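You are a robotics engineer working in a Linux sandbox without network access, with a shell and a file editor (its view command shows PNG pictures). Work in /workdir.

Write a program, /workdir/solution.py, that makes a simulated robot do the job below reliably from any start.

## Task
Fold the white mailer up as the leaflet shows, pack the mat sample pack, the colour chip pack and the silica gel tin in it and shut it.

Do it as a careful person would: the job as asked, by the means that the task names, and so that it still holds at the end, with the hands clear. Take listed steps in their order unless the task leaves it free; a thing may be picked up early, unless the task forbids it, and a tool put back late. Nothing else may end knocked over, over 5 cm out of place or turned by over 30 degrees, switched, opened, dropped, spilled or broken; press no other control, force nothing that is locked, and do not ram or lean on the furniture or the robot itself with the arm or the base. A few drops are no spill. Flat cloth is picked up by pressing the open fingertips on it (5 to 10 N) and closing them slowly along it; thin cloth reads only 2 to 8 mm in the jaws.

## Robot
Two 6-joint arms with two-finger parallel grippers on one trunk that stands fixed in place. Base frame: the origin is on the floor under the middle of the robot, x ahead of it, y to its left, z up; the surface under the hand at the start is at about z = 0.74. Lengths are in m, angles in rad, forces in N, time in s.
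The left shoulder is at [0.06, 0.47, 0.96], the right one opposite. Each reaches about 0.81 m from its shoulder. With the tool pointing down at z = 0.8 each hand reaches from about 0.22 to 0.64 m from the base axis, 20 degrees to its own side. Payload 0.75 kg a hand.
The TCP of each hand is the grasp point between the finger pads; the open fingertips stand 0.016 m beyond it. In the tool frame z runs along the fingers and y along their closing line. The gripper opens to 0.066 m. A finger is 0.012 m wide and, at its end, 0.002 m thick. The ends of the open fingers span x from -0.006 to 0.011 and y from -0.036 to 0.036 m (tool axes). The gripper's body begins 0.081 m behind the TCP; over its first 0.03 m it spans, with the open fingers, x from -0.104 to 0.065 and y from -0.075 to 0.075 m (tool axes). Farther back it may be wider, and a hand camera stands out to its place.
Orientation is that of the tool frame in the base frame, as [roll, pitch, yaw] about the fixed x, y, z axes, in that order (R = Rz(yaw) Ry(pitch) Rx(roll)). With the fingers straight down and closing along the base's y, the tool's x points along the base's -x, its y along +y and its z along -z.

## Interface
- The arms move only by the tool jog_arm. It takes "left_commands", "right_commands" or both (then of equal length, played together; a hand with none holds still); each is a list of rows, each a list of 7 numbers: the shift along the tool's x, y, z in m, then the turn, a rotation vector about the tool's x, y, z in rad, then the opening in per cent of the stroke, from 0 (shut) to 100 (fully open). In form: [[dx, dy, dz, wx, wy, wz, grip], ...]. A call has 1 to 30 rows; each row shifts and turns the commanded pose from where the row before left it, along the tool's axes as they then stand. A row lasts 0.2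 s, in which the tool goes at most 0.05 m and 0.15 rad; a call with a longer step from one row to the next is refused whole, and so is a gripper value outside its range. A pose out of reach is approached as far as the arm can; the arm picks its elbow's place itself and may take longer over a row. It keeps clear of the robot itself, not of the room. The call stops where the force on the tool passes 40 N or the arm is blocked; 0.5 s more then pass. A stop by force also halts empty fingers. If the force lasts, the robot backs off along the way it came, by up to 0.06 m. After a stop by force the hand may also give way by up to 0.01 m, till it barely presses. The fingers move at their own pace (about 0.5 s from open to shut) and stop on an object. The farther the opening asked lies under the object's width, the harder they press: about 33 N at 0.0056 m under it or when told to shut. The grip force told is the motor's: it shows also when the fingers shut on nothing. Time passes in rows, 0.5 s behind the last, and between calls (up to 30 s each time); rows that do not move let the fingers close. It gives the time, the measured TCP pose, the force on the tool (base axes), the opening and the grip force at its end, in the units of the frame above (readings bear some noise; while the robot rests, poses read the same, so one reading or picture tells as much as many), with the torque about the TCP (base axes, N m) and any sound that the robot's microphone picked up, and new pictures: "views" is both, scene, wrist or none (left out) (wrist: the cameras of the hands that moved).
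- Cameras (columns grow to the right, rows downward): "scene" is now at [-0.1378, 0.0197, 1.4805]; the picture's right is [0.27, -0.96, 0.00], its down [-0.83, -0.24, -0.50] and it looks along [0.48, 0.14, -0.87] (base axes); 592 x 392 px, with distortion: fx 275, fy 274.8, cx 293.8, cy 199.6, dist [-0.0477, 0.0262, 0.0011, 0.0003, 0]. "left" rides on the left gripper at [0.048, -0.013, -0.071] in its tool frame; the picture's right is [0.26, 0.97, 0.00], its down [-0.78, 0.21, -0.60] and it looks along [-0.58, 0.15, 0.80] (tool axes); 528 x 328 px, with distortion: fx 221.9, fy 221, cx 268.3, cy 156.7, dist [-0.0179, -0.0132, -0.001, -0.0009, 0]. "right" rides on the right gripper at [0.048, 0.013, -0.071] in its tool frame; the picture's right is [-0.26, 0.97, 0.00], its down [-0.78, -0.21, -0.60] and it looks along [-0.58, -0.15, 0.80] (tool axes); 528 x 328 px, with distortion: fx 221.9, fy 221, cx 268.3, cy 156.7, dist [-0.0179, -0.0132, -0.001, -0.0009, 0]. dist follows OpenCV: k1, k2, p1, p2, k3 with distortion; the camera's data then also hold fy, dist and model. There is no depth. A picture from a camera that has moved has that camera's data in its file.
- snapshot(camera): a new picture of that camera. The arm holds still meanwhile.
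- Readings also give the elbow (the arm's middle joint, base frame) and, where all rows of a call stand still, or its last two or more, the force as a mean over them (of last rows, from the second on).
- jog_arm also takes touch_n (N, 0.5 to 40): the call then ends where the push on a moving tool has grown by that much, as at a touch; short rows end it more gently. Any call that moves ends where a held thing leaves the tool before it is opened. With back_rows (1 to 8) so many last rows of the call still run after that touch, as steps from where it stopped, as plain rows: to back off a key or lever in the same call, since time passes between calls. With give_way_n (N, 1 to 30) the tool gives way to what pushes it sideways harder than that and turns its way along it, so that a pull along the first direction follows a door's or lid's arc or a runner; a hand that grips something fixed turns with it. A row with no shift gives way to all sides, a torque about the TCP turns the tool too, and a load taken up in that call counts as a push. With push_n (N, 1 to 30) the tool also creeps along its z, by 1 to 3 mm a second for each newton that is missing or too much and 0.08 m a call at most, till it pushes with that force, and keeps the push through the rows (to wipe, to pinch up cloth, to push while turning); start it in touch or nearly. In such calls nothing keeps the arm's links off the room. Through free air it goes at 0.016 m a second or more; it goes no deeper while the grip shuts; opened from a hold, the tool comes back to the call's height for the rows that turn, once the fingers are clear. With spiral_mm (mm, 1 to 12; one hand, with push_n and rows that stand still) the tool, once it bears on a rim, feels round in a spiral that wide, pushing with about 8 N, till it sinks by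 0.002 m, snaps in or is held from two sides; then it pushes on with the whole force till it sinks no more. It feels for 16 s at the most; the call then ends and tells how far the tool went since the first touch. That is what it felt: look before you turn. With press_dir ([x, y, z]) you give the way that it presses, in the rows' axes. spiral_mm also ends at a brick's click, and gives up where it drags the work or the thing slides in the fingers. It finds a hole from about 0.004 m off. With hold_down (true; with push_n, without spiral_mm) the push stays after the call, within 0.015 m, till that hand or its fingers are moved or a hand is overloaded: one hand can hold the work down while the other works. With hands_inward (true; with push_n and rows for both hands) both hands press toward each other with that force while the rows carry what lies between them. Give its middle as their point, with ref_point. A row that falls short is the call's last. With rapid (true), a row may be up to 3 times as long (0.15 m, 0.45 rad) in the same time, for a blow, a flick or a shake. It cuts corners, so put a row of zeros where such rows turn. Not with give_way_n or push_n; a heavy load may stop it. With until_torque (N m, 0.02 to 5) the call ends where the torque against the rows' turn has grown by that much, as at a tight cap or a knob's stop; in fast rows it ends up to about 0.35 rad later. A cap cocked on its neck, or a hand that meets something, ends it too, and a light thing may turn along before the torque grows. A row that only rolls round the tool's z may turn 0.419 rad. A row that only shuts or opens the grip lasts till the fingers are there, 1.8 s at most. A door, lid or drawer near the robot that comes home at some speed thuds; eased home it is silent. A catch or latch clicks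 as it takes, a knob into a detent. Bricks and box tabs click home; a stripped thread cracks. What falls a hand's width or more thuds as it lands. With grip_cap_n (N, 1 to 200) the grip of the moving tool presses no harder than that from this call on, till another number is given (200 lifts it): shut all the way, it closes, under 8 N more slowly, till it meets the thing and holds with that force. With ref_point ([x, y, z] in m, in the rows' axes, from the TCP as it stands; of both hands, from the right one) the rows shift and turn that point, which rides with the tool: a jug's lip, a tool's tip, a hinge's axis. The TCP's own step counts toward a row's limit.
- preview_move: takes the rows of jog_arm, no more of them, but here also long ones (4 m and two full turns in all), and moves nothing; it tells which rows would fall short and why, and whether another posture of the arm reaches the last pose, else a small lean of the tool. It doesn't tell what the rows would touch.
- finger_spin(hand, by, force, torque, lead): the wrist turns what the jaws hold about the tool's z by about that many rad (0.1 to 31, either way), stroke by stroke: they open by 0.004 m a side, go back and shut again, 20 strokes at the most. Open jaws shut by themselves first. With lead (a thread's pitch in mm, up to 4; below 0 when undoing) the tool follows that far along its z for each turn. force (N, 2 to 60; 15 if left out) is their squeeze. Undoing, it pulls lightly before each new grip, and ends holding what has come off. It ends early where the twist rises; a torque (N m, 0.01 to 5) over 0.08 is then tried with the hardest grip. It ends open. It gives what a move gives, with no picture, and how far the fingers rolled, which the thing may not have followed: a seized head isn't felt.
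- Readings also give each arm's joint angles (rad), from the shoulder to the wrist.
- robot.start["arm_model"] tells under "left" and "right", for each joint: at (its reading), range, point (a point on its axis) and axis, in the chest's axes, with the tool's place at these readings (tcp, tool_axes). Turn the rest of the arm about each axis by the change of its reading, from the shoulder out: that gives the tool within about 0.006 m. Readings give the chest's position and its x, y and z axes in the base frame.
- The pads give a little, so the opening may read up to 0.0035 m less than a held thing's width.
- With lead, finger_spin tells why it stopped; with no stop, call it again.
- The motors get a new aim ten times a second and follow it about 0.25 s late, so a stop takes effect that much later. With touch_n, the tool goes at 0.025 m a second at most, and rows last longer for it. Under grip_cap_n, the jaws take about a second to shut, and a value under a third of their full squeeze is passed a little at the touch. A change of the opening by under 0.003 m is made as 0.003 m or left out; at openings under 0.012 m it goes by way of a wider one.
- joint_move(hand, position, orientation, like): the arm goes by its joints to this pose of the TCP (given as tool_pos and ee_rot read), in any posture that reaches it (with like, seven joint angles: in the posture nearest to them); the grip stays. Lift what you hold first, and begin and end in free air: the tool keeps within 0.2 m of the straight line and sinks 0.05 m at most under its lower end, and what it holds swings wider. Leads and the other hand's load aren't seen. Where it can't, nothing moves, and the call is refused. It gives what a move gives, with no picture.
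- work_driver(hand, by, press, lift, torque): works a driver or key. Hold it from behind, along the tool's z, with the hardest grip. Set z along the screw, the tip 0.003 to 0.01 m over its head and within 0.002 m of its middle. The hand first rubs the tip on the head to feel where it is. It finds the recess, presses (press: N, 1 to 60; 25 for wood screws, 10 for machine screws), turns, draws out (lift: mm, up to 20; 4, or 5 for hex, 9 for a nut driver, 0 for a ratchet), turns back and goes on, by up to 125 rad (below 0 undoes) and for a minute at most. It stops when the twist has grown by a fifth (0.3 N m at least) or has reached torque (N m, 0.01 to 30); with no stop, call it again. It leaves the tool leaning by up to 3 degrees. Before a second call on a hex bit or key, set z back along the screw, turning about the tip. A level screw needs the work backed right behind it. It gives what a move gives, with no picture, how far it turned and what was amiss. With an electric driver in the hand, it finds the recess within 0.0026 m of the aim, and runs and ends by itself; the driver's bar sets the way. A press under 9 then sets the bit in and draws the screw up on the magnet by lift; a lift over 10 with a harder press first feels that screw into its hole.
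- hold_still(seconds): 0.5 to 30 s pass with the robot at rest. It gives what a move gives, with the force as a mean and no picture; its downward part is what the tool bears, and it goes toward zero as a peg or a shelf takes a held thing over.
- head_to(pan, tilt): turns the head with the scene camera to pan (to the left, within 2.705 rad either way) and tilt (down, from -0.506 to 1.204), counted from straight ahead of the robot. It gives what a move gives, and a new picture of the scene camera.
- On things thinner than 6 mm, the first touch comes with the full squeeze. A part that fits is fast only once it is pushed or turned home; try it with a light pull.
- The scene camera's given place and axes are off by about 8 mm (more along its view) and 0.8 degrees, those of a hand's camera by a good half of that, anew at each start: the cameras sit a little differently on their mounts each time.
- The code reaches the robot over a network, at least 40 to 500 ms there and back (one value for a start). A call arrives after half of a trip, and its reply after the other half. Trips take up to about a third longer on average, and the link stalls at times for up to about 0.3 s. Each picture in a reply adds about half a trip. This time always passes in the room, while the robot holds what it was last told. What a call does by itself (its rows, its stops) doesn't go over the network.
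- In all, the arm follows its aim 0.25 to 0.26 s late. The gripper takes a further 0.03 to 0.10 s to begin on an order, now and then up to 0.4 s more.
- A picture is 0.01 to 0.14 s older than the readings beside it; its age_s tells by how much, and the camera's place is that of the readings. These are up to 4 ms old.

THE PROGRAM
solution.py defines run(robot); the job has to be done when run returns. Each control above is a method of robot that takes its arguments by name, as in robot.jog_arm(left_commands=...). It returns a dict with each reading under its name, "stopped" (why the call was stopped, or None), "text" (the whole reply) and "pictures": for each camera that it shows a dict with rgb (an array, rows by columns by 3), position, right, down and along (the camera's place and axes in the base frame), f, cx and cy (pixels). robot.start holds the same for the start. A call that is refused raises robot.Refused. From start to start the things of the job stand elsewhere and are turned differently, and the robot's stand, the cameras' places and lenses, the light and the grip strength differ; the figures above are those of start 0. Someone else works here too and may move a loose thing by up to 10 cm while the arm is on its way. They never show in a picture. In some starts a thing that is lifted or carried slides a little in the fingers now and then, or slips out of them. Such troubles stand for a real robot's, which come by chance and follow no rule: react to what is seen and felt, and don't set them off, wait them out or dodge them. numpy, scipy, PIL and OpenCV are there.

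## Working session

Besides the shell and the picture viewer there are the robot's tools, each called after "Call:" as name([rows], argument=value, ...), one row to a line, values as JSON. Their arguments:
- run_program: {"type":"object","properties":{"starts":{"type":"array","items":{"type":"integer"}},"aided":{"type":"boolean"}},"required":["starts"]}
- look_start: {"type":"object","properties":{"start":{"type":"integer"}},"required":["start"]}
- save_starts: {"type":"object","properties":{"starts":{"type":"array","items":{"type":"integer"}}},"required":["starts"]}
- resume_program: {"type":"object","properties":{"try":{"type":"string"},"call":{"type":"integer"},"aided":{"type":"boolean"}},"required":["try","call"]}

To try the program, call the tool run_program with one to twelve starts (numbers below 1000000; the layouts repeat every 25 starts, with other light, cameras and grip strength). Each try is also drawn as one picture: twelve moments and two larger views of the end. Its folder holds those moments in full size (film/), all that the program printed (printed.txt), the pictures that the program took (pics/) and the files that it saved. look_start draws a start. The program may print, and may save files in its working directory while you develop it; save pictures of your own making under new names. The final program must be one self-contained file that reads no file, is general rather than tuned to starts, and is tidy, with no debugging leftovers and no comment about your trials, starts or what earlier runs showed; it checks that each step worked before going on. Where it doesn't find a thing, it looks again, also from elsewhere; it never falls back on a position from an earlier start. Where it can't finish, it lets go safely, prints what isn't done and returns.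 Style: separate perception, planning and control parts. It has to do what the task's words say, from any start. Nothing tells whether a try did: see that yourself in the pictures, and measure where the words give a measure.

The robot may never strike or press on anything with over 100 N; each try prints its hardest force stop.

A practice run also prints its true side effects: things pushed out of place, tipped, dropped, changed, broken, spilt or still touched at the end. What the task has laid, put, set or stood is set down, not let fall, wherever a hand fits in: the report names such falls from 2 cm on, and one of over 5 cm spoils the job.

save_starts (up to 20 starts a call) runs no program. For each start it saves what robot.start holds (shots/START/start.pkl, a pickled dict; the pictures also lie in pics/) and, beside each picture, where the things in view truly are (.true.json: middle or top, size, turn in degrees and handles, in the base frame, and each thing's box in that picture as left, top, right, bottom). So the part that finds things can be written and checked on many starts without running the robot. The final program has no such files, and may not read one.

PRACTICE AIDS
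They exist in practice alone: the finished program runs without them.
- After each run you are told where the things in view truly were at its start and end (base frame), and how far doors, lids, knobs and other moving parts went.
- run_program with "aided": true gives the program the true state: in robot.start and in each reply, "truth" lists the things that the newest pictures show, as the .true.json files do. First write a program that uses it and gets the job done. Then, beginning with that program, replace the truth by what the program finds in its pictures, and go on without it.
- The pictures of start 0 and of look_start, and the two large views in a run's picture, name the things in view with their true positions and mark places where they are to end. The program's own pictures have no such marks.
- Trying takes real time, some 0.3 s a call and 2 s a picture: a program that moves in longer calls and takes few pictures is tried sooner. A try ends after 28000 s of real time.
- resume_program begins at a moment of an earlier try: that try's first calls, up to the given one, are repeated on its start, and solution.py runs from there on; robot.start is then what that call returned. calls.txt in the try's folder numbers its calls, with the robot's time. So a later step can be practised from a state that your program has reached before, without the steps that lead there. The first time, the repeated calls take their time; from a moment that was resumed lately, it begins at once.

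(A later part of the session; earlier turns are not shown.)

```bash
cd /workdir; cat src/e_job.py
```

```text
# ======================================================================================
# The job
# ======================================================================================

class Job:
    def __init__(self, robot):
        self.hands = Hands(robot)
        self.arms = self.hands.arms
        self.box = None

    # ------------------------------------------------------------------------ getting ready

    def travel(self, hand, goal, *onward, load=0.0):
        """Bring a hand through free air to a goal, in a posture that suits the goals after it."""
        arm, other = self.arms[hand], self.arms[OTHER[hand]]
        obstacles = [hand_cloud(other.hand, *other.pose, other.opening)] + ([self.box.cloud()] if self.box else [])
        travel, bend = Travel(hand, arm.opening, np.vstack(obstacles), load), choose_bend(hand, [goal, *onward])[0]
        for detour in (False, True):
            try:
                for station, station_bend in travel.plan(arm.joints, goal, bend, detour):
                    self.hands.jump(hand, station, station_bend)
                return
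            except Refusal:
                if detour:
                    raise

    def park(self):
        for hand in SIDE:
            self.travel(hand, parked(hand))

    def find_flat_blank(self):
        for pan, tilt in ((0.0, 0.98), (0.35, 0.9), (-0.35, 0.9), (0.0, 0.7)):
            view = self.hands.look_from_head(pan, tilt)
            blank, score = find_blank(view)
            if score > 0.6:
                self.box = Fit([view], blank, doubt=(10 * MM, 0.06), widths=(4, 3, 2.5)).mailer
                return
        raise Trouble('the flat mailer is not to be seen')

    def calibrate(self):
        """Learn the arms' errors from pictures of the flat blank in various postures."""
        outlooks = ((0, 88, 0, 0.27), (-25, 62, 90, 0.24), (20, 60, 140, 0.25), (25, 62, -90, 0.24),
                    (-20, 60, -140, 0.25), (-35, 72, 0, 0.26), (0, 75, 60, 0.26), (0, 75, -60, 0.26))
        for hand, arm in self.arms.items():
            used = 0
            for outlook in outlooks:
                goal = viewpoint(hand, self.box.at([0, 50, 0]), *outlook)
                if goal is None or used == 6:
                    continue
                self.travel(hand, goal)
                picture = self.hands.picture(hand)
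                blank = self.hands.calibration.add(hand, picture, arm.q, arm.seat(picture), arm.opening, self.box)
                if blank is not None:
                    self.box, used = blank, used + 1
            self.travel(hand, parked(hand))
            if used < 3:
                raise Trouble(f'the {hand} camera does not make out the blank')

    def locate_blank(self):
        """Find the flat blank again through both hands' cameras."""
        views = []
        for hand in SIDE:
            goal = viewpoint(hand, self.box.at([0, 30, 0]), -15, 85, 0, 0.3)
            self.travel(hand, goal.but(opening=STROKE))
            views.append(self.hands.look(hand))
        self.box = Fit(views, self.box, doubt=(15 * MM, 0.1), widths=(20, 12, 8, 5, 3, 2.5)).mailer

    def sight(self, hand):
        """Correct the mailer's pose by a look from where a hand is."""
        view = self.hands.look(hand)
        keep(self, view)
        loose = [name for name, fold in self.box.folds.items() if fold > 5]
        fit = Fit([view], self.box, loose, doubt=(8 * MM, 0.05), widths=(20, 12, 8, 5, 3, 2.5), fold_doubt=4.0)
        self.box = fit.mailer
        sighted(self, fit)

    def slide_blank(self, target):
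        """Press on the blank with both hands and take it toward a target pose."""
        places, tools, poses = plan_slide(self.box, target)
        paths = {hand: pressing(self.box.at(places[hand]), tools[hand]) for hand in SIDE}
        for hand, path in paths.items():
            self.travel(hand, path[0].but(UP * 0.03), *path)
        self.hands.move(paths, pace=0.012)
        self.bear_down(17.0, *SIDE)
        pressed = {hand: self.arms[hand].goal for hand in SIDE}
        held = {hand: self.box.local(self.arms[hand].pose[0]) for hand in SIDE}
        self.hands.move({hand: [pressed[hand].but(pose.at(held[hand]) - self.box.at(held[hand])) for pose in poses]
                         for hand in SIDE}, pace=0.012)
        for _ in range(3):
            lags = {hand: (poses[-1].at(held[hand]) - self.arms[hand].pose[0]) * [1, 1, 0] for hand in SIDE}
            if max(map(np.linalg.norm, lags.values())) < 2.5 * MM:
                break
            self.hands.move({hand: [self.arms[hand].goal.but(np.clip(lags[hand], -0.012, 0.012))] for hand in SIDE},
                            pace=0.004)
        self.release(*SIDE)
        self.box = poses[-1]

    def release(self, *hands):
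        """Ease off where the fingertips are, then lift them."""
        paths = {}
        for hand in hands:
            eased = self.arms[hand].goal.but(tip=self.arms[hand].pose[0], push=np.zeros(3))
            paths[hand] = [eased, eased.but(UP * 0.006), eased.but(UP * 0.06)]
        self.hands.move(paths, pace=0.015)

    def bear_down(self, force, *hands):
        """Press with about that force from where the fingertips come to rest."""
        for share in (0.5, 1.0):
            self.hands.move({hand: [self.arms[hand].goal.but(tip=self.arms[hand].pose[0], push=-UP * force * share)]
                             for hand in hands})

    def hold(self, hand, place, axes, force=20.0, opening=0.0):
        path = pressing(self.box.at([*place, CARD]), axes, opening)
        above = path[0].but(UP * 0.06)
        self.travel(hand, above, *path)
        self.hands.go(hand, above, above, path[0], pace=0.015)
        self.hands.go(hand, *path, pace=0.01)
        self.bear_down(force, hand)

    def pinch_up(self, hand, name, place, azimuth, tilt, squeeze):
        """Start a fold: one finger bears on the card, the other grips the flap's edge and tilts it up.

        The jaws are kept from closing so far that the first finger could wedge itself into the crease.
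        """
        arm, panel = self.arms[hand], PANELS[name]
        edge = np.max(panel.outline @ panel.outward[:2])
        span, narrow = (edge - panel.outward[:2] @ place) * MM, (edge - panel.outward @ panel.pivot - 0.9) * MM
        for look in (True, False):
            foot, upright = self.box.at([*place, CARD]), self.box.tool(azimuth, 90)
            outward = self.box.axes @ panel.outward
            landing = pinching(foot + UP * 2.7 * MM, outward, upright, -5.0, STROKE)
            if look:
                self.travel(hand, landing.but(UP * 0.06), landing, pinching(foot, outward, upright, tilt, span))
                self.hands.go(hand, landing.but(UP * 0.06))
                self.sight(hand)
        self.hands.go(hand, landing.but(UP * 0.03), landing.but(UP * 0.005), pace=0.008)
        self.hands.settle(hand)
        self.hands.go(hand, landing.but(-UP * 1.5 * MM), pace=0.004)
        self.bear_down(31.0, hand)
        pressed = arm.goal
        for slant in np.arange(-4.4, 1.5, 0.5):
            rocked = pressed.but(-UP * np.radians(slant + 5) * STROKE / 2,
                                 axes=pinching(foot, outward, upright, slant, STROKE).axes)
            self.hands.go(hand, rocked)
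            if arm.torque @ np.cross(outward, UP) < -0.35:
                break
        foot = foot + arm.pose[0] - pinching(foot, outward, upright, slant, STROKE).tip
        push = pressed.push - 2.5 * outward
        shut = pinching(foot, outward, upright, slant, span).but(opening=narrow, push=push)
        self.hands.go(hand, shut, shut, shut, grip_cap_n=squeeze)
        gripped = arm.opening
        e0 = err(self, hand)
        foot = foot + arm.pose[0] - pinching(foot, outward, upright, slant, gripped).tip
        if narrow + 0.5 * MM < gripped < STROKE - 0.6 * MM:
            try:
                self.hands.go(hand, *[pinching(foot, outward, upright, angle, gripped).but(opening=narrow, push=push)
                                      for angle in spaced(slant, tilt, 3)], pace=0.008)
                self.hands.wait(15)
            except Trouble:
                pass
        log('  pinch', name, round(slant, 1), round(gripped * 1000, 1), e0, round(arm.opening * 1000, 1), self.hands.robot.last[hand+'_grasp_force'], err(self, hand))
        widening = arm.goal.axes[:, 1] * finger_toward(arm.goal.axes, outward) * (STROKE - arm.opening) / 2
        opened = arm.goal.but(tip=arm.pose[0] + widening, push=-UP * 3, opening=STROKE)
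        self.hands.go(hand, opened, grip_cap_n=200)
        clear = opened.but(-0.012 * opened.axes[:, 2], push=np.zeros(3))
        self.hands.go(hand, clear, clear.but(UP * 0.06), pace=0.012)
        self.box = self.box.folded({name: 0.47 * tilt})

    def reach(self, stroke):
        way_in = stroke.way_in()
        self.travel(stroke.hand, *way_in, *stroke.goals)
        self.hands.go(stroke.hand, *way_in[:-1], pace=0.01)
        self.hands.settle(stroke.hand, 1.5 * MM)
        self.hands.go(stroke.hand, way_in[-1], pace=0.008)

    def overbend(self, stroke, seconds, leave):
        """Bend a crease well past its place and hold it there, so that it stays near its place."""
        self.hands.go(stroke.hand, *stroke.goals, pace=0.008)
        self.hands.wait(seconds)
        see(self, stroke.hand, 'held ' + stroke.crease)
        back = stroke.way_back()
        self.hands.go(stroke.hand, *back, *[back[-1].but(self.box.axes @ shift * MM) for shift in leave], pace=0.015)
        self.box = self.box.folded({stroke.crease: resting(min(stroke.folds[-1], 143))})

    def lock_side(self, s):
        """Squeeze a rolled side wall flat, then draw it down until its tabs click into their slots."""
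        hand, clicks = HAND_AT[s], self.hands.clicks
        flat = Goal(self.box.at([94 * s, 0, 23]), sided(self.box, s, 180, 93, -90, 12), 0.0)
        self.hands.work(hand, flat.but(-0.003 * s * self.box.axes[:, 0], opening=0.027), flat, grip_cap_n=33)
        seew(self, hand, f'flat {self.arms[hand].opening * 1000:.1f}')
        flat = flat.but(tip=self.arms[hand].pose[0])
        self.hands.work(hand, flat, grip_cap_n=15)
        for force in (26, 30, 34, 38):
            self.hands.work(hand, flat.but(push=-UP * force))
            seew(self, hand, f'f{force} {self.arms[hand].opening * 1000:.1f}')
            if self.hands.clicks >= clicks + 2:
                break
        eased = flat.but(tip=self.arms[hand].pose[0])
        self.hands.work(hand, eased, eased.but(opening=0.03), grip_cap_n=200)
        self.hands.go(hand, eased.but(-0.07 * eased.axes[:, 2], opening=0.03), pace=0.012)
        return self.hands.clicks - clicks

    def press_ridge(self, s):
        hand = HAND_AT[s]
        path = pressing(self.box.at([94 * s, 0, 65]), sided(self.box, s, 180, 85, -90, 12))
        self.hands.go(hand, path[0], path[0], path[0], path[1], pace=0.01)
        self.hands.settle(hand)
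        self.hands.go(hand, path[2], pace=0.005)
        self.bear_down(30.0, hand)
        self.release(hand)

    def carry(self, hand, pack, target):
        plan = plan_carry(hand, pack, target)
        if plan is None:
            raise Trouble(f'the {pack.name} is out of reach')
        grip, lay = gripping(pack, plan[1], plan[0]), gripping(target, plan[2], plan[0])
        self.travel(hand, grip.but(UP * 0.09), grip)
        self.hands.go(hand, grip.but(UP * 0.03), pace=0.015)
        self.hands.settle(hand)
        self.hands.go(hand, grip, pace=0.008)
        self.hands.go(hand, grip.but(opening=0), grip_cap_n=20)
        log('  grip', plan, self.arms[hand].opening, err(self, hand))
        self.hands.go(hand, grip.but(UP * 0.07, opening=0), pace=0.015)
        self.travel(hand, lay.but(UP * 0.07), lay)
        self.hands.go(hand, lay.but(UP * 0.02, opening=0), lay.but(opening=0), pace=0.01)
        self.hands.go(hand, lay, grip_cap_n=200)
        self.hands.go(hand, lay.but(UP * 0.09), pace=0.015)

    def draw_near(self, hand, pack):
        """Press on a pack that lies too far out, and slide it toward the shoulder."""
        path = pressing(pack.origin + UP * pack.size[2], pointing(bearing(hand, pack.origin) - 35 * SIDE[hand], 55))
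        way = 0.1 * unit((shoulder(hand) - pack.origin) * [1, 1, 0])
        self.travel(hand, path[0].but(UP * 0.04), *path, path[-1].but(way))
        self.hands.go(hand, *path, pace=0.01)
        self.bear_down(12.0, hand)
        self.hands.go(hand, self.arms[hand].goal.but(way), pace=0.01)
        self.release(hand)
```

```bash
cd /workdir; cat exp.py; echo ------; cat dev.py; cat mk.sh dr.sh lg.sh; cat dry.py
```

```text
RESUME='069_start7/mark_tuck.pkl'
def chk(J):
    if globals().get('DRY'): return
    t=[t for t in J.hands.robot.last['truth'] if t['name']=='white mailer'][0]; assert np.hypot(t['centre'][0]-J.box.x,t['centre'][1]-J.box.y)<0.02,'moved'
def true_pack(J,name):
    if globals().get('DRY'): return {'m':Pack(name,0.424,-0.427,0),'c':Pack(name,0.417,0.331,-1.69),'s':Pack(name,0.554,0.305,-0.98)}[name[0]]
    J.hands.picture('scene'); T={t['name']:t for t in J.hands.robot.last['truth']}; t=T[name]; b=T['white mailer']['centre']; log(t['centre'],t['yaw'])
    return Pack(name,t['centre'][0]+J.box.x-b[0],t['centre'][1]+J.box.y-b[1],np.radians(t['yaw']))
def clear(J):
    J.draw_near('right',true_pack(J,'mat sample pack')); J.travel('right',parked('right')); p=true_pack(J,'mat sample pack'); J.carry('right',p,Pack(p.name,0.42,-0.43,0)); true_pack(J,p.name); mark(J,'clear')
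def prop(J):
    H=J.hands; B=J.box
    J.hold('left',(-45,-100),B.tool(0,62,-90),8); see(J,'left','rocked')
    S=back_stroke(B,9,74); J.reach(S); see(J,'right','under'); chk(J)
    J.release('left'); see(J,'right','propped')
    J.hold('left',(-30,-15),B.tool(30,70,90)); see(J,'right','holding')
    J.overbend(S,10,[(90,5,0),(90,5,60)]); J.release('left'); see(J,'right','back'); true_box(J); chk(J); J.sight('left'); true_box(J); mark(J,'prop')
def front(J):
    H=J.hands; B=J.box
    J.hold('left',(-50,30),B.tool(-8,62,105),26)
    S=front_stroke(J.box,J.box.folds['front'],149); J.reach(S); J.overbend(S,20,[(0,-5,60)]); see(J,'right','front'); log(err(J,'left')); J.release('left'); true_box(J); chk(J); J.sight('right'); B=true_box(J); mark(J,'front')
def back(J):
    H=J.hands; B=look_true(J)
    J.travel('right',parked('right'))
    J.hold('left',(-145,-25),B.tool(15,52,-45),31)
    S=back_stroke(J.box,J.box.folds['back']-4,153); J.reach(S); see(J,'right','under'); J.overbend(S,20,[(90,10,0),(90,10,50)]); J.release('left'); see(J,'right','back'); true_box(J); views(J,'back'); mark(J,'back')
def ears(J,s):
    H=J.hands; B=J.box; h=HAND_AT[s]
    J.travel(h,parked(h)); J.hold(OTHER[h],(-45*s,0),sided(B,s,30,80,90))
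    for wall in ('front','back'):
        S=ear_stroke(J.box,wall,s); J.reach(S); J.overbend(S,15,[(50*s,0,30),(60*s,0,80)]); see(J,h,wall+' ear'); chk(J); true_box(J)
    J.release(OTHER[h]); H.go(OTHER[h],J.arms[OTHER[h]].goal.but(UP*0.04)); views(J,'ears'+MARK[s]); mark(J,'ears'+MARK[s])
def nudge(J):
    H=J.hands; B=J.box
    J.hold('left',(-92,3),sided(B,-1,180,93,-90,13),22,STROKE)
    for S,leave in ((front_stroke(B,B.folds['front']-6,93,68),[(0,-15,0),(0,-15,60)]),(back_stroke(B,B.folds['back']-6,90),[(0,25,0),(90,25,0),(90,25,50)])):
        J.reach(S); g=[x.but(push=0.4*x.push) for x in S.goals]; H.go('right',*g,pace=0.008); H.wait(3); see(J,'right','nudged'); H.go('right',*[g[-1].but(B.axes@v*MM,push=np.zeros(3)) for v in leave],pace=0.01); see(J,'right','left')
    true_box(J); mark(J,'nudged')
def seew(J,h,tag,only=None):
    if globals().get('DRY'): return
    J.hands.picture(h); log(tag,err(J,h),tru(J.hands.robot.last,only))
def side(J,s):
    H=J.hands; B=J.box; h=HAND_AT[s]; only=tuple(side_names(s))+('front','back')
    S=raising_stroke(B,s); J.reach(S); J.overbend(S,10,[(25*s,0,5),(40*s,0,40)]); seew(J,h,'raised',only); J.box=J.box.folded({'top'+MARK[s]:4,'inner'+MARK[s]:20}); B=true_box(J)
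    S=rolling_stroke(B,s); J.reach(S); H.go(h,*S.goals,pace=0.006); seew(J,h,'rolled',only); J.box=B.folded(dict.fromkeys(side_names(s),90.)); mark(J,'rolled'+MARK[s])
    log('clicks',J.lock_side(s)); seew(J,h,'locked',only); true_box(J); J.press_ridge(s); seew(J,h,'pressed',only); true_box(J); J.release(OTHER[h]); H.go(OTHER[h],J.arms[OTHER[h]].goal.but(UP*0.04)); views(J,'side'+MARK[s]); mark(J,'side'+MARK[s])
def ridge(J,h,f=20):
    s=int(-SIDE[h]); path=pressing(J.box.at([95*s,-5,65]),sided(J.box,s,165,60,-90)); J.travel(h,path[0].but(UP*0.04),*path); J.hands.go(h,path[0].but(UP*0.03),path[0].but(UP*0.03),path[0]); J.hands.settle(h); J.hands.go(h,*path,pace=0.008); J.bear_down(f,h)
def swing(J,h,lid,tuck,opening=0.0):
    s=int(-SIDE[h]); B=J.box; a=np.array([B.folds['lid'],B.folds['tuck']]); b=np.array([lid,tuck])
    gs=[on_tuck(B.folded(dict(zip(('lid','tuck'),a+t*(b-a)))),s,opening) for t in spaced(0,1,6/max(np.abs(b-a).max(),1))]
    try: J.hands.go(h,*gs,pace=0.012)
    except Slip: log('slip'); J.hands.go(h,gs[-1],pace=0.012)
    J.box=B.folded({'lid':lid,'tuck':tuck})
def grip_wall(J,s,y=3,lean=13):
    H=J.hands; B=J.box; h=HAND_AT[s]
    g=Goal(B.at([94*s,y,24]),sided(B,s,180,93,-90,lean),0.03); up=g.but(-0.075*g.axes[:,2])
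    J.travel(h,up,g); H.go(h,up,up,g.but(-0.05*g.axes[:,2]),pace=0.012); H.settle(h); H.go(h,g,pace=0.01)
    H.work(h,g.but(opening=0.0),grip_cap_n=200); log('wall',J.arms[h].opening,err(J,h))
    g=J.arms[h].goal.but(tip=J.arms[h].pose[0],push=-UP*14-2*s*B.axes[:,0]); H.work(h,g)
def leave_wall(J,s):
    H=J.hands; h=HAND_AT[s]; g=J.arms[h].goal.but(tip=J.arms[h].pose[0],push=np.zeros(3))
    H.work(h,g,g.but(opening=0.03)); H.go(h,g.but(-0.08*g.axes[:,2],opening=0.03),pace=0.012)
def on_lid(shape,s,opening=0.0): return holding(shape,'lid',(74*s,186),90+90*s,s,opening)
def set_lid(J,held,free,seconds):
    H=J.hands; B=J.box; h='right'; only=('lid','tuck','back','wing'); at=lambda f,o=0.0: on_lid(B.folded({'lid':f}),1,o); f0=B.folds['lid']
    grip_wall(J,-1,-3,18); see(J,'left','wall',only)
    g=at(f0,STROKE); out=g.but(B.axes[:,0]*0.09); path=[at(f) for f in spaced(f0,held,6)]; J.travel(h,out,g,*path); H.go(h,out,out,g,pace=0.012)
    H.work(h,at(f0)); H.go(h,*path,pace=0.01); H.wait(seconds); see(J,h,f'held {held}',only); H.go(h,*[at(f) for f in spaced(held,free,6)],pace=0.01); J.box=B.folded({'lid':free}); g=at(free,STROKE); H.work(h,g); H.go(h,g.but(B.axes[:,0]*0.09),pace=0.015)
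    leave_wall(J,-1); see(J,h,'free',only); true_box(J)
def put(J,name,h,level):
    H=J.hands; B=J.box; p=true_pack(J,name); s=-SIDE[h]
    floor=3+16*level+(11 if level==0 else 1)
    t=Pack(name,*B.at([0,2,0])[:2],B.yaw,TABLE+floor*MM); best=None
    for lean in (0,10,-10,20,-20)[:3 if level==0 else 5]:
        for a in (0,1):
            for b in (0,1):
                g,l=gripping(p,a,lean),gripping(t,b,lean); l=l.but(axes=turn(B.axes[:,0]*np.radians(2))@l.axes)
                room=min(choose_bend(h,[g.but(UP*0.09),g])[1],choose_bend(h,[l.but(UP*0.09),l])[1],0.35)*(1-abs(lean)/100)
                if best is None or room>best[0]: best=(room,lean,a,b,g,l)
    log('plan',best[:4]); g,l=[x.but(UP*2*MM) for x in best[4:]]
    J.travel(h,g.but(UP*0.09),g); H.go(h,g.but(UP*0.03),pace=0.015); H.settle(h); H.go(h,g,pace=0.008); H.wait(0.5); f0=J.arms[h].force.copy()
    H.go(h,g.but(opening=0),grip_cap_n=25); w=J.arms[h].opening; log('  grip',w,err(J,h)); H.go(h,g.but(UP*0.08,opening=0),pace=0.015)
    l=l.but(opening=0); J.travel(h,l.but(UP*0.085),l); H.go(h,l.but(UP*0.06),pace=0.012); H.settle(h); see(J,h,'over'); H.go(h,l,pace=0.008); H.settle(h); see(J,h,'down',('lid','back','front')); true_pack(J,name)
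    o=p.size[1]+(0.003 if level==0 else 0.007); H.go(h,l.but(opening=o),l.but(opening=o),grip_cap_n=200); log(J.arms[h].opening); H.go(h,l.but(UP*0.09,opening=o),pace=0.012); J.travel(h,parked(h)); true_pack(J,name); log(tru(J.hands.robot.last))
def wings(J):
    H=J.hands; B=J.box; only=('lid','tuck','wing'); f0=B.folds['lid']
    shape=lambda l,w: B.folded({'lid':l,'wing+':w,'wing-':w})
    def at(l,w,s,o=0.0,down=0): g=holding(shape(l,w),'wing'+MARK[s],(112*s,184),-90-8*s,s,o,-3).but(push=-UP*down); g.shape=shape(l,w); return g
    twist=[(f0+(2-f0)*w/98,w) for w in spaced(0,98,7)]; close=[(l,98) for l in spaced(2,58,5)]
    for s in (1,-1):
        g=at(f0,0,s,0.04); up=g.but(-0.05*g.axes[:,2]); J.travel(HAND_AT[s],up,g,*[at(l,w,s) for l,w in twist+close]); H.go(HAND_AT[s],up,up); H.settle(HAND_AT[s])
    both=lambda f,**k: H.move({HAND_AT[s]:f(s) for s in (1,-1)},**k)
    both(lambda s:[at(f0,0,s,0.04)],pace=0.01); see(J,'left','at',only)
    for s in (1,-1): H.work(HAND_AT[s],at(f0,0,s),grip_cap_n=200); log(J.arms[HAND_AT[s]].opening,err(J,HAND_AT[s]))
    both(lambda s:[at(l,w,s,0,3) for l,w in twist],pace=0.01); see(J,'left','twisted',only); log(err(J,'right'))
    both(lambda s:[at(l,w,s,0,4) for l,w in close[:5]],pace=0.008); see(J,'left','half',only); log(err(J,'right'))
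    both(lambda s:[at(l,w,s,0,4) for l,w in close[5:]],pace=0.008); H.wait(20); see(J,'left','closed',only); log(err(J,'right')); J.box=shape(58,92)
    both(lambda s:[at(57,93,s,0.012)]*3)
    both(lambda s:[g.but(-0.026*g.axes[:,2]+B.axes@v*MM) for g in [at(57,93,s,0.012)] for v in ((0,0,0),(45*s,0,5),(60*s,0,60))],pace=0.01); see(J,'left','off',only); true_box(J)
def corner(shape,s,t,hover=0,x=0,slant=20,flip=-1,out=0):
    a=shape.at([x,214.8+s,-out],'tuck'); b=shape.at([x,214.8-t,-hover],'lid'); y=unit(b-a); z=np.cross(y,shape.axes[:,0]); z*=-np.sign(z[2])
    back=z*5.5*MM*np.sin(np.radians(slant)); z=turn(y*np.radians(slant))@z
    g=Goal((a+b)/2-back,np.column_stack([np.cross(flip*y,z),flip*y,z]),np.linalg.norm(b-a)); g.shape=shape; return g
def ridge(J,s=-1):
    H=J.hands; B=J.box; h=HAND_AT[s]; g=Goal(B.at([97*s,0,65.5]),sided(B,s,180,54,180),STROKE); out=B.axes[:,0]*s
    up=g.but(UP*0.03+out*0.025); J.travel(h,up,g); H.go(h,up,up,g.but(UP*0.007),pace=0.01); H.settle(h); H.go(h,g.but(-UP*0.002),pace=0.005)
    for k in (0.5,1): H.go(h,J.arms[h].goal.but(tip=J.arms[h].pose[0],push=k*(-25*UP-4.5*out)))
    see(J,h,'ridge',('lid','wing')); log(B.local(J.arms[h].pose[0]))
def twist_tuck(J):
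    H=J.hands; B=J.box; h='right'; only=('lid','tuck','wing'); l0=B.folds['lid']; sh=lambda l,t: B.folded({'lid':l,'tuck':t})
    def at(l,t,o=0.0): g=holding(sh(l,t),'tuck',(68,245),192,-1,o); g.shape=sh(l,t); return g
    path=[at(l0+2+(48-l0)*t/92,t) for t in spaced(0,92,7)]; g=at(l0+2,0,0.05); out=g.but(-0.05*g.axes[:,2])
    J.travel(h,out,g,*path); H.go(h,out,out,g,pace=0.01); H.work(h,at(l0+2,0)); log(J.arms[h].opening); H.go(h,*path,pace=0.01); H.wait(15); see(J,h,'twisted',only)
    H.go(h,*[at(l,t) for l,t in ((46,75),(42,60))],pace=0.01); g=at(41,55,0.03); H.work(h,g); H.go(h,g.but(-0.05*g.axes[:,2]),pace=0.012); see(J,h,'free',only); true_box(J)
def shut(J):
    H=J.hands; B=J.box; h='right'; only=('lid','tuck','wing','front'); sh=lambda l,t: B.folded({'lid':l,'tuck':t}); l0,t0=B.folds['lid'],B.folds['tuck']
    keys=blend((0,l0,t0,38,5,0,0,0),(30,l0+6,80,37,4,0,3,0),(55,52,105,34,1,0,5,1),(66,57,117,32,0,0,5.5,2),(76,67,114,31,0,0,5,3),(84,73,103,28,0,10,1,5),(100,88,92,25,0,18,0,7),step=4)
    G=[]
    for _,l,t,s,hover,out,f,d in keys:
        x=sh(l,t); G.append(corner(x,s,24,hover,10,out=out).but(push=-f*outer_normal(x,'tuck')-d*outer_normal(x,'lid')))
    g=G[0]; up=g.but(-0.05*g.axes[:,2]); J.travel(h,up,*G); H.go(h,up,up,g.but(-0.012*g.axes[:,2]),pace=0.01); H.settle(h); H.go(h,g,pace=0.006); i=1
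    for k in (30,55,66,76,84,100):
        j=int(np.argmin(np.abs(keys[:,0]-k)))+1; H.work(h,*G[i:j],pace=0.005) if 0 else H.go(h,*G[i:j],pace=0.005); i=j; see(J,h,f'k{k} {keys[j-1,1:3]}',only)
    J.box=sh(90,90); H.go(h,G[-1].but(tip=J.arms[h].pose[0],push=-UP*12)); H.wait(20); see(J,h,'pressed',only); J.release(h); see(J,h,'released',only); J.release('left'); H.wait(20); see(J,h,'later',only)
def exp(J):
    H=J.hands; h='right'; only=('lid','tuck','wing','front')
    if globals().get('DRY'): J.box=J.box.folded({'lid':36,'tuck':52})
    shut(J); B=J.box; J.travel('left',parked('left'))
    path=pressing(B.at([0,-32,64]),B.tool(150,75,0)); J.travel(h,path[0].but(UP*0.03),*path); H.go(h,path[0],path[0],path[0],*path,pace=0.006)
    for f in (6,12,18):
        H.go(h,path[-1].but(push=-UP*f)); H.wait(3); see(J,h,f'press {f}',only); log(B.local(J.arms[h].pose[0]))
    H.wait(20); J.release(h); see(J,h,'released',only); J.park(); H.wait(30); views(J,'shut'); see(J,h,'end')
------


# ---------------------------------------------------------------- development harness
import pickle, os, time, traceback
np.set_printoptions(precision=1, suppress=True, linewidth=220)
_f = open('log.txt', 'w')
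def log(*a): print(*a, file=_f, flush=True)
TN={'front wall':'front','back wall':'back','lid':'lid','tuck flap':'tuck'}
for _w,_m in (('left','-'),('right','+')):
    for _a,_b in (('outer wall','outer'),('wall top','top'),('inner wall','inner'),('front ear','front ear'),('back ear','back ear'),('lid wing','wing')): TN[f'{_w} {_a}']=_b+_m
def true_folds(r): return {TN[t['name'][13:]]:t['now'] for t in r.get('truth') or [] if t['name'][13:] in TN and 'now' in t}
def tru(r,only=None):
    o=[f"box {np.array(t['centre'])*1000} {t['yaw']:.0f} t{t['tilt']}" for t in r.get('truth') or [] if t['name']=='white mailer']
    return ' '.join(o+sorted(f"{k.replace(' ear','E')}={v:.0f}" for k,v in true_folds(r).items() if abs(v)>0.7 and (only is None or any(k.startswith(x) for x in only))))
class Proxy:
    def __init__(s,robot,n=0): s.robot=robot; s.n=n; s.start=robot.start; s.Refused=robot.Refused; s.last=robot.start; s.pic=None
    def __getattr__(s,name):
        def f(**k):
            r=getattr(s.robot,name)(**k); s.n+=1; s.last=r
            if r.get('pictures'): s.pic=r
            ex=[l[:200] for l in r['text'].split('\n') if l and not l.startswith(('clock','left_','right_','chest','head','left joints','right joints','stops so'))]
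            if ex and name!='snapshot': log('   !',s.n,*ex)
            return r
        return f
def keep(J,view,tag=''):
    """store a view with the truth for offline work"""
    pickle.dump(dict(picture=view.picture,place=view.place,axes=view.axes,doubt=view.doubt,truth=J.hands.robot.last.get('truth'),box=(J.box.x,J.box.y,J.box.yaw,J.box.folds) if J.box else None,
        arms={h:(a.pose,a.opening) for h,a in J.arms.items()}),open(f'view{J.hands.robot.n:03d}{tag}.pkl','wb'))
def err(J,h):
    a=J.arms[h]; p,R=a.pose; return f"{h[0]} e{J.box.axes.T@(p-a.goal.tip)*1000} F{J.box.axes.T@a.force}"
def flat(o):
    if isinstance(o,dict): return {k:flat(v) for k,v in o.items()}
    if type(o) in (list,tuple): return type(o)(flat(v) for v in o)
    if type(o).__name__ in ('Goal','Mailer','Pack'): return ('OBJ',type(o).__name__,flat(o.__dict__))
    return o
def unflat(o):
    if isinstance(o,dict): return {k:unflat(v) for k,v in o.items()}
    if type(o) is tuple and len(o)==3 and isinstance(o[0],str) and o[0]=='OBJ':
        x=object.__new__(globals()[o[1]]); x.__dict__.update(unflat(o[2])); return x
    if type(o) in (list,tuple): return type(o)(unflat(v) for v in o)
    return o
def mark(J,name):
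    n=J.hands.robot.n
    pickle.dump(flat(dict(n=n,job={k:v for k,v in J.__dict__.items() if k not in('hands','arms')},cal=J.hands.calibration.__dict__,arms={h:{k:v for k,v in a.__dict__.items() if k!='calibration'} for h,a in J.arms.items()})),open(f'mark_{name}.pkl','wb'))
    log('== mark',name,n)
def run(robot):
    t0=time.time(); P=Proxy(robot); J=Job(P)
    if RESUME:
        s=unflat(pickle.load(open('/workdir/runs/'+RESUME,'rb'))); P.n=s['n']; J.__dict__.update(s['job']); J.hands.calibration.__dict__.update(s['cal'])
        for h,a in J.arms.items(): a.__dict__.update(s['arms'][h])
    try: exp(J)
    except Exception: log(traceback.format_exc()[-900:])
    log('calls',P.n,'time',round(time.time()-t0))
RESUME=None
def true_box(J):
    r=J.hands.robot.last
    if globals().get('DRY'): return J.box
    t=[t for t in r['truth'] if t['name']=='white mailer'][0]
    J.box=J.box.folded(true_folds(r)).placed(t['centre'][0]-0.0005,t['centre'][1]-0.003,np.radians(t['yaw'])); return J.box
def sighted(J,fit):
    r=J.hands.robot.last; t=[t for t in r.get('truth') or [] if t['name']=='white mailer']
    if t:
        t=t[0]; F=true_folds(r); b=fit.mailer
        log(f"   sight {fit.agreeing}/{fit.expected} d({(b.x-t['centre'][0])*1000:.1f},{(b.y-t['centre'][1])*1000:.1f},{np.degrees(wrap(b.yaw-np.radians(t['yaw']))):.1f})",*[f"{k.replace(' ear','E')}:{b.folds[k]:.0f}/{v:.0f}" for k,v in F.items() if abs(b.folds[k]-v)>3])
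def see(J,h,tag,only=None): J.hands.picture('scene'); log(tag,err(J,h),tru(J.hands.robot.last,only))
def look_true(J): J.hands.picture('scene'); return true_box(J)
def views(J,tag):
    if globals().get('DRY'): return
    for h in SIDE:
        g=viewpoint(h,J.box.at([-25*SIDE[h],20,30]),-15,80,0,0.29); J.travel(h,g); J.hands.go(h,g.but(opening=STROKE)); keep(J,J.hands.look(h),tag+h); true_box(J); J.travel(h,parked(h))
    keep(J,View(J.hands.picture('scene')),tag+'scene'); log(tag,tru(J.hands.robot.last)); true_box(J)
_add=Stroke.add
def _add2(s,shape,*a,**k):
    _add(s,shape,*a,**k); m=s.crease[-1]
    if s.crease.startswith('outer'): s.__dict__.setdefault('plan',[]).append([shape.folds[n+m] for n in ('outer','top','inner')])
Stroke.add=_add2
cd /workdir; cat src/[a-e]_*.py dev.py "$@" > solution.py; python -m pyflakes solution.py 2>/dev/null | grep -v 'imported but\|redefinition' ; python -c "import ast;ast.parse(open('solution.py').read())"
cd /workdir; sh mk.sh exp.py; python dry.py | grep -v 'pinch_up.*tip/\|bear_down\|release' | grep -v 'ear.:-*[01]@[0-9]*$'
cd /workdir; d=$(ls -d runs/* | tail -1); echo $d; ln -sfn $d last; cat $d/log.txt
# dry run of solution.py's exp with a perfect robot: python dry.py
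import os,sys,pickle; os.makedirs('/tmp/dry',exist_ok=True); os.chdir('/tmp/dry')
G={}; exec(compile(open('/workdir/solution.py').read(),'solution.py','exec'),G); exec(open('/workdir/hand.py').read(),G); np=G['np']
class Fake:
    class Refused(Exception): pass
    def __init__(s): s.d=pickle.load(open('/workdir/shots/7/start.pkl','rb')); s.d['text']=''; s.start=s.d
    def __getattr__(s,n): return lambda **k: dict(s.d,pictures={} if n in('jog_arm','joint_move') else s.d['pictures'])
H=G['Hands']; om=H.move; A=G['Arm']; oro=A.row_to; trace=[]; JOB=[]
oi=G['Job'].__init__
def init(s,r): oi(s,r); JOB.append(s)
G['Job'].__init__=init
Go=G['Goal']; ob=Go.but; Go.shape=None
def but(s,*a,**k):
    g=ob(s,*a,**k)
    if np.linalg.norm(g.tip-s.tip)<0.0005 or 'push' in k: g.shape=s.shape
    return g
Go.but=but
oa=G['Stroke'].add
def add(s,shape,*a,**k): oa(s,shape,*a,**k); s.goals[-1].shape=shape
G['Stroke'].add=add
obt=G['between']
def between(a,b,t):
    g=obt(a,b,t)
    if b.shape is not None: g.shape=b.shape if a.shape is None else b.shape.folded({k:a.shape.folds[k]*(1-t)+v*t for k,v in b.shape.folds.items()})
    return g
G['between']=between
def row_to(s,g): trace.append((s.hand,g,s.solve(g))); return oro(s,g)
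A.row_to=row_to
def move(s,paths,*a,**k):
    trace.clear(); cur={h:x.goal for h,x in s.arms.items()}; om(s,paths,*a,**k)
    T={h:[t for t in trace if t[0]==h] for h in paths}; n=len(next(iter(T.values()))); W={}; last=None
    for i in list(range(0,n,2))+[n-1]:
        for h in T: cur[h]=T[h][i][1]
        last=next((cur[h].shape for h in T if cur[h].shape is not None),last and last.folded({k:min(v,max(JOB[0].box.folds[k],0.6*v)) for k,v in last.folds.items()}) if False else None)
        shape=last or JOB[0].box
        for h in cur:
            if cur[h] is None: continue
            for key,d in G['clearance'](h,cur[h],shape).items():
                if not (key[0] in('tip','fing') and cur[h].opening==0 and abs(abs(shape.local(cur[h].tip)[0])-94)<3) and d<{'tip':-3,'fing':1}.get(key[0],6) and d<W.get((h[0],)+key,(99,))[0]: W[(h[0],)+key]=(round(d),i)
        d,kk=G['hand_gap'](cur['left'],cur['right'])
        if d<15 and d<W.get(('gap',),(99,))[0]: W['gap',]=(d,i)
    q=np.array([t[2] for t in trace]); room=min(np.min(q-G['Q_MIN']),np.min(G['Q_MAX']-q),np.abs(q[:,4]).min())
    if W or room<0.09:
        f=sys._getframe(1); f=f.f_back if f.f_code.co_name=='go' else f
        print(f' call {s.robot.n} {f.f_code.co_name}:{f.f_lineno} n{n} room {room:.2f}',' '.join(f"{'/'.join(k)}:{d}@{i}" for k,(d,i) in sorted(W.items(),key=lambda t:t[1])[:7]))
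H.move=move
osw=H.jump
def swing(s,h,goal,onward):
    a=s.arms[h]; q0=a.aim if a.goal is not None else None; osw(s,h,goal,onward)
    if q0 is None: return
    W={}; q1=a.aim; o=s.arms[G['OTHER'][h]].goal
    for i,t in enumerate(np.linspace(0,1,14)):
        p,R=G['forward'](h,q0+t*(q1-q0)); g=Go(p+R@G['TIP'],R,a.goal.opening)
        for key,d in G['clearance'](h,g,JOB[0].box).items():
            if d<20 and d<W.get(key,(99,))[0]: W[key]=(round(d),i)
        if o is not None:
            d,kk=G['hand_gap'](*((g,o) if h=='left' else (o,g)))
            if d<35 and d<W.get(('gap',),(99,))[0]: W['gap',]=(d,i)
    if W: f=sys._getframe(2); print(f' JUMP {s.robot.n} {h} {f.f_code.co_name}:{f.f_lineno}',' '.join(f"{'/'.join(k)}:{d}@{i}" for k,(d,i) in sorted(W.items(),key=lambda t:t[1])[:5]))
H.jump=swing
A.joints=property(lambda s:s.aim if s.aim is not None else s.q)
A.pose=property(lambda s:(s.goal.tip,s.goal.axes) if s.goal else (np.zeros(3),np.eye(3)))
orr=A.read
def read(s,r): orr(s,r); s.torque=np.zeros(3); s.opening=0.0615 if s.goal and 0.0575<s.goal.opening<0.0595 else s.goal.opening if s.goal else 0.066
A.read=read
G['DRY']=True; G['see']=lambda *a:None; G['Job'].sight=lambda s,h:None; G['err']=lambda J,h:''; G['log']=lambda *a: print(*a) if len(sys.argv)>1 or 'Trace' in str(a) or 'rror' in str(a) or 'Trouble' in str(a) else None; G['run'](Fake())
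```

```bash
cd /workdir; cat lib.py; cat t.py | head -40; ls old; cat exp_main.py | head -40
```

```text
import pickle,time,json,glob,sys
for _f in sorted(glob.glob('/workdir/src/[a-e]_*.py')): exec(compile(open(_f).read(),_f,'exec'))
np.set_printoptions(precision=1,suppress=True,linewidth=200)
def save(n,im): cv2.imwrite('/workdir/v/'+n+'.png',im[...,::-1])
def seat_of(r,h):
    P=np.array(r[h+'_tool_pos']);S=Rotation.from_euler('xyz',r[h+'_ee_rot']).as_matrix();c,R=given_pose(r['pictures'][h])
    return inverse(h,P,S),(S.T@(c-P),S.T@R)
def draw(view,m,nudge=None,sc=2):
    im=cv2.resize(view.rgb,None,fx=sc,fy=sc,interpolation=cv2.INTER_CUBIC); o=Outline(view,m,nudge); off,fo=seek_edges(view,o,2.5)
    for u,f,l,su in zip((o.pixels+.5)*sc-.5,fo&(np.abs(off)<1.2),o.line,o.sure): cv2.circle(im,(int(round(u[0])),int(round(u[1]))),1,((0,255,255) if l else (0,255,0)) if f else ((255,0,255) if l else (255,0,0)) if su else (0,0,255),-1)
    return im
TN={'front wall':'front','back wall':'back','lid':'lid','tuck flap':'tuck'}
for _w,_m in (('left','-'),('right','+')):
    for _a,_b in (('outer wall','outer'),('wall top','top'),('inner wall','inner'),('front ear','front ear'),('back ear','back ear'),('lid wing','wing')): TN[f'{_w} {_a}']=_b+_m
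def true_folds(T): return {TN[t['name'][13:]]:t['now'] for t in T or [] if t['name'][13:] in TN and 'now' in t}
def true_pose(T): return next(((*t['centre'][:2],np.radians(t['yaw'])) for t in T or [] if t['name']=='white mailer'),None)
exec(open('/workdir/hand.py').read())
def load_view(f):
    d=pickle.load(open(f,'rb')); v=View(d['picture'],d['place'],d['axes'],d['doubt']); b=d['box']; return v,Mailer(*b),d
from lib import *
ims=[]
for run,tag in (('053','back'),('053','ears-'),('053','ears+'),('065','side-'),('067','lidback'),('067','packed'),('067','upright'),('068','wings'),('069','wings'),('069','shut')):
    L=[load_view(glob.glob(f'runs/{run}_start7/view*{tag}{c}.pkl')[0]) for c in ('left','right','scene')]
    F={}
    for v,m,d in L: F|=true_folds(d['truth'])
    T=L[2][1].folded(F).placed(*true_pose(L[2][2]['truth'])); V=[L[0][0],L[1][0]]
    if tag in('side-','lidback','packed','upright','wings','shut'): T=T.folded({k:90 for k in PANELS if 'ear' in k}|{'front':89.5,'back':89.5})
    t0=time.time(); f=Fit(V,T,list(T.folds),doubt=(8*MM,.05),widths=(8,5,3,2.5),fold_doubt=5); b=f.mailer; t1=time.time(); s=support(V,b); t2=time.time()
    print(tag,f'{f.agreeing}/{f.expected} d({(b.x-T.x)*1000:.1f},{(b.y-T.y)*1000:.1f},{np.degrees(b.yaw-T.yaw):.1f})',*[f'{k}:{b.folds[k]:.0f}/{v:.0f}' for k,v in T.folds.items() if abs(b.folds[k]-v)>2],f'{s:.0f}',np.round(f.nudges.ravel()*1000,0))
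    if tag in('ears+','wings') and run!='068': ims.append(np.hstack([draw(v,b,n)[:,120:920] for v,n in zip(V,f.nudges)]))
save('a',np.vstack(ims))
cal15.pkl
cal7.pkl
cal8.pkl
calib1.py
calib2.py
calib3.py
devbase.py
dv.py
exp_close.py
exp_ctx7.py
fit0.py
kin.py
src_ctx7
RESUME='028_start7/mark_slid.pkl'
def pinches(J):
    H=J.hands; oks=[]
    for hand,name,foot,span,up,sq in (('left','inner-',(-163.5,0),0.0612,90,(7,4.2)),('right','inner+',(163.5,0),0.0612,90,(7,4.2)),('right','front',(84,-50),0.0627,180,(8.5,8))):
        s=1 if hand=='right' else -1
        if name!='front': J.hold(OTHER[hand],(-35*s,0),sided(J.box,s,0,52,90),16)
        B=J.box; ok=J.pinch_up(hand,name,foot,span,up,40,sq); see(J,hand,f'{name} {ok}'); true_box(J)
        if hand=='left': J.release('right'); H.jump('right',parked('right'))
        oks.append(ok)
    J.release('left'); J.sight('right'); assert all(oks); mark(J,'pinched')
def prop(J):
    H=J.hands; B=J.box
    H.jump('right',parked('right'))
    J.hold('left',(-45,-100),B.tool(0,62,-90),8); see(J,'left','rocked')
    S=back_stroke(B,18,52); J.reach(S); see(J,'right','under')
    J.release('left'); see(J,'right','propped')
    J.hold('left',(-45,-5),sided(B,1,0,60,90,5)); see(J,'right','holding')
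    J.overbend(S,8,[(50,5,0),(60,5,60)]); J.release('left'); see(J,'right','back'); true_box(J); J.sight('left'); mark(J,'prop')
def walls(J):
    H=J.hands; B=J.box
    J.hold('left',(-52,20),B.tool(-10,52,90))
    S=front_stroke(J.box); J.reach(S); J.overbend(S,20,[(0,-5,60)]); see(J,'right','front'); J.release('left'); true_box(J); J.sight('right'); B=J.box; mark(J,'front')
    H.jump('right',parked('right')); J.hold('left',(-45,2),sided(B,1,0,72,90,15))
    S=back_stroke(J.box,J.box.folds['back']-4,90); J.reach(S); J.overbend(S,8,[(50,5,0)]); J.release('left'); see(J,'right','back'); true_box(J)
    J.hold('left',(-128,-15),B.tool(0,45,90))
    S=back_stroke(J.box,J.box.folds['back']-4,149); J.reach(S); J.overbend(S,20,[(60,10,0)]); J.release('left'); see(J,'right','back'); true_box(J); J.sight('left'); mark(J,'back')
def ears(J,s):
    H=J.hands; B=J.box; h=HAND_AT[s]
    J.hold(OTHER[h],(-45*s,0),sided(B,s,0,72,90,14))
    for wall in ('front','back'):
        S=ear_stroke(J.box,wall,s); J.reach(S); J.overbend(S,15,[(50*s,0,30),(60*s,0,80)]); see(J,h,wall+' ear'); true_box(J)
    mark(J,'ears'+MARK[s])
def roll(J,s):
    H=J.hands; B=J.box; h=HAND_AT[s]
    S=side_stroke(B,s); J.reach(S)
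    for i in range(0,len(S.goals),6): H.go(h,*S.goals[i:i+6],pace=0.008); see(J,h,f'roll {i}',('outer','top','inner'))
def exp(J):
    pinches(J); prop(J); walls(J); ears(J,1); roll(J,1)
```

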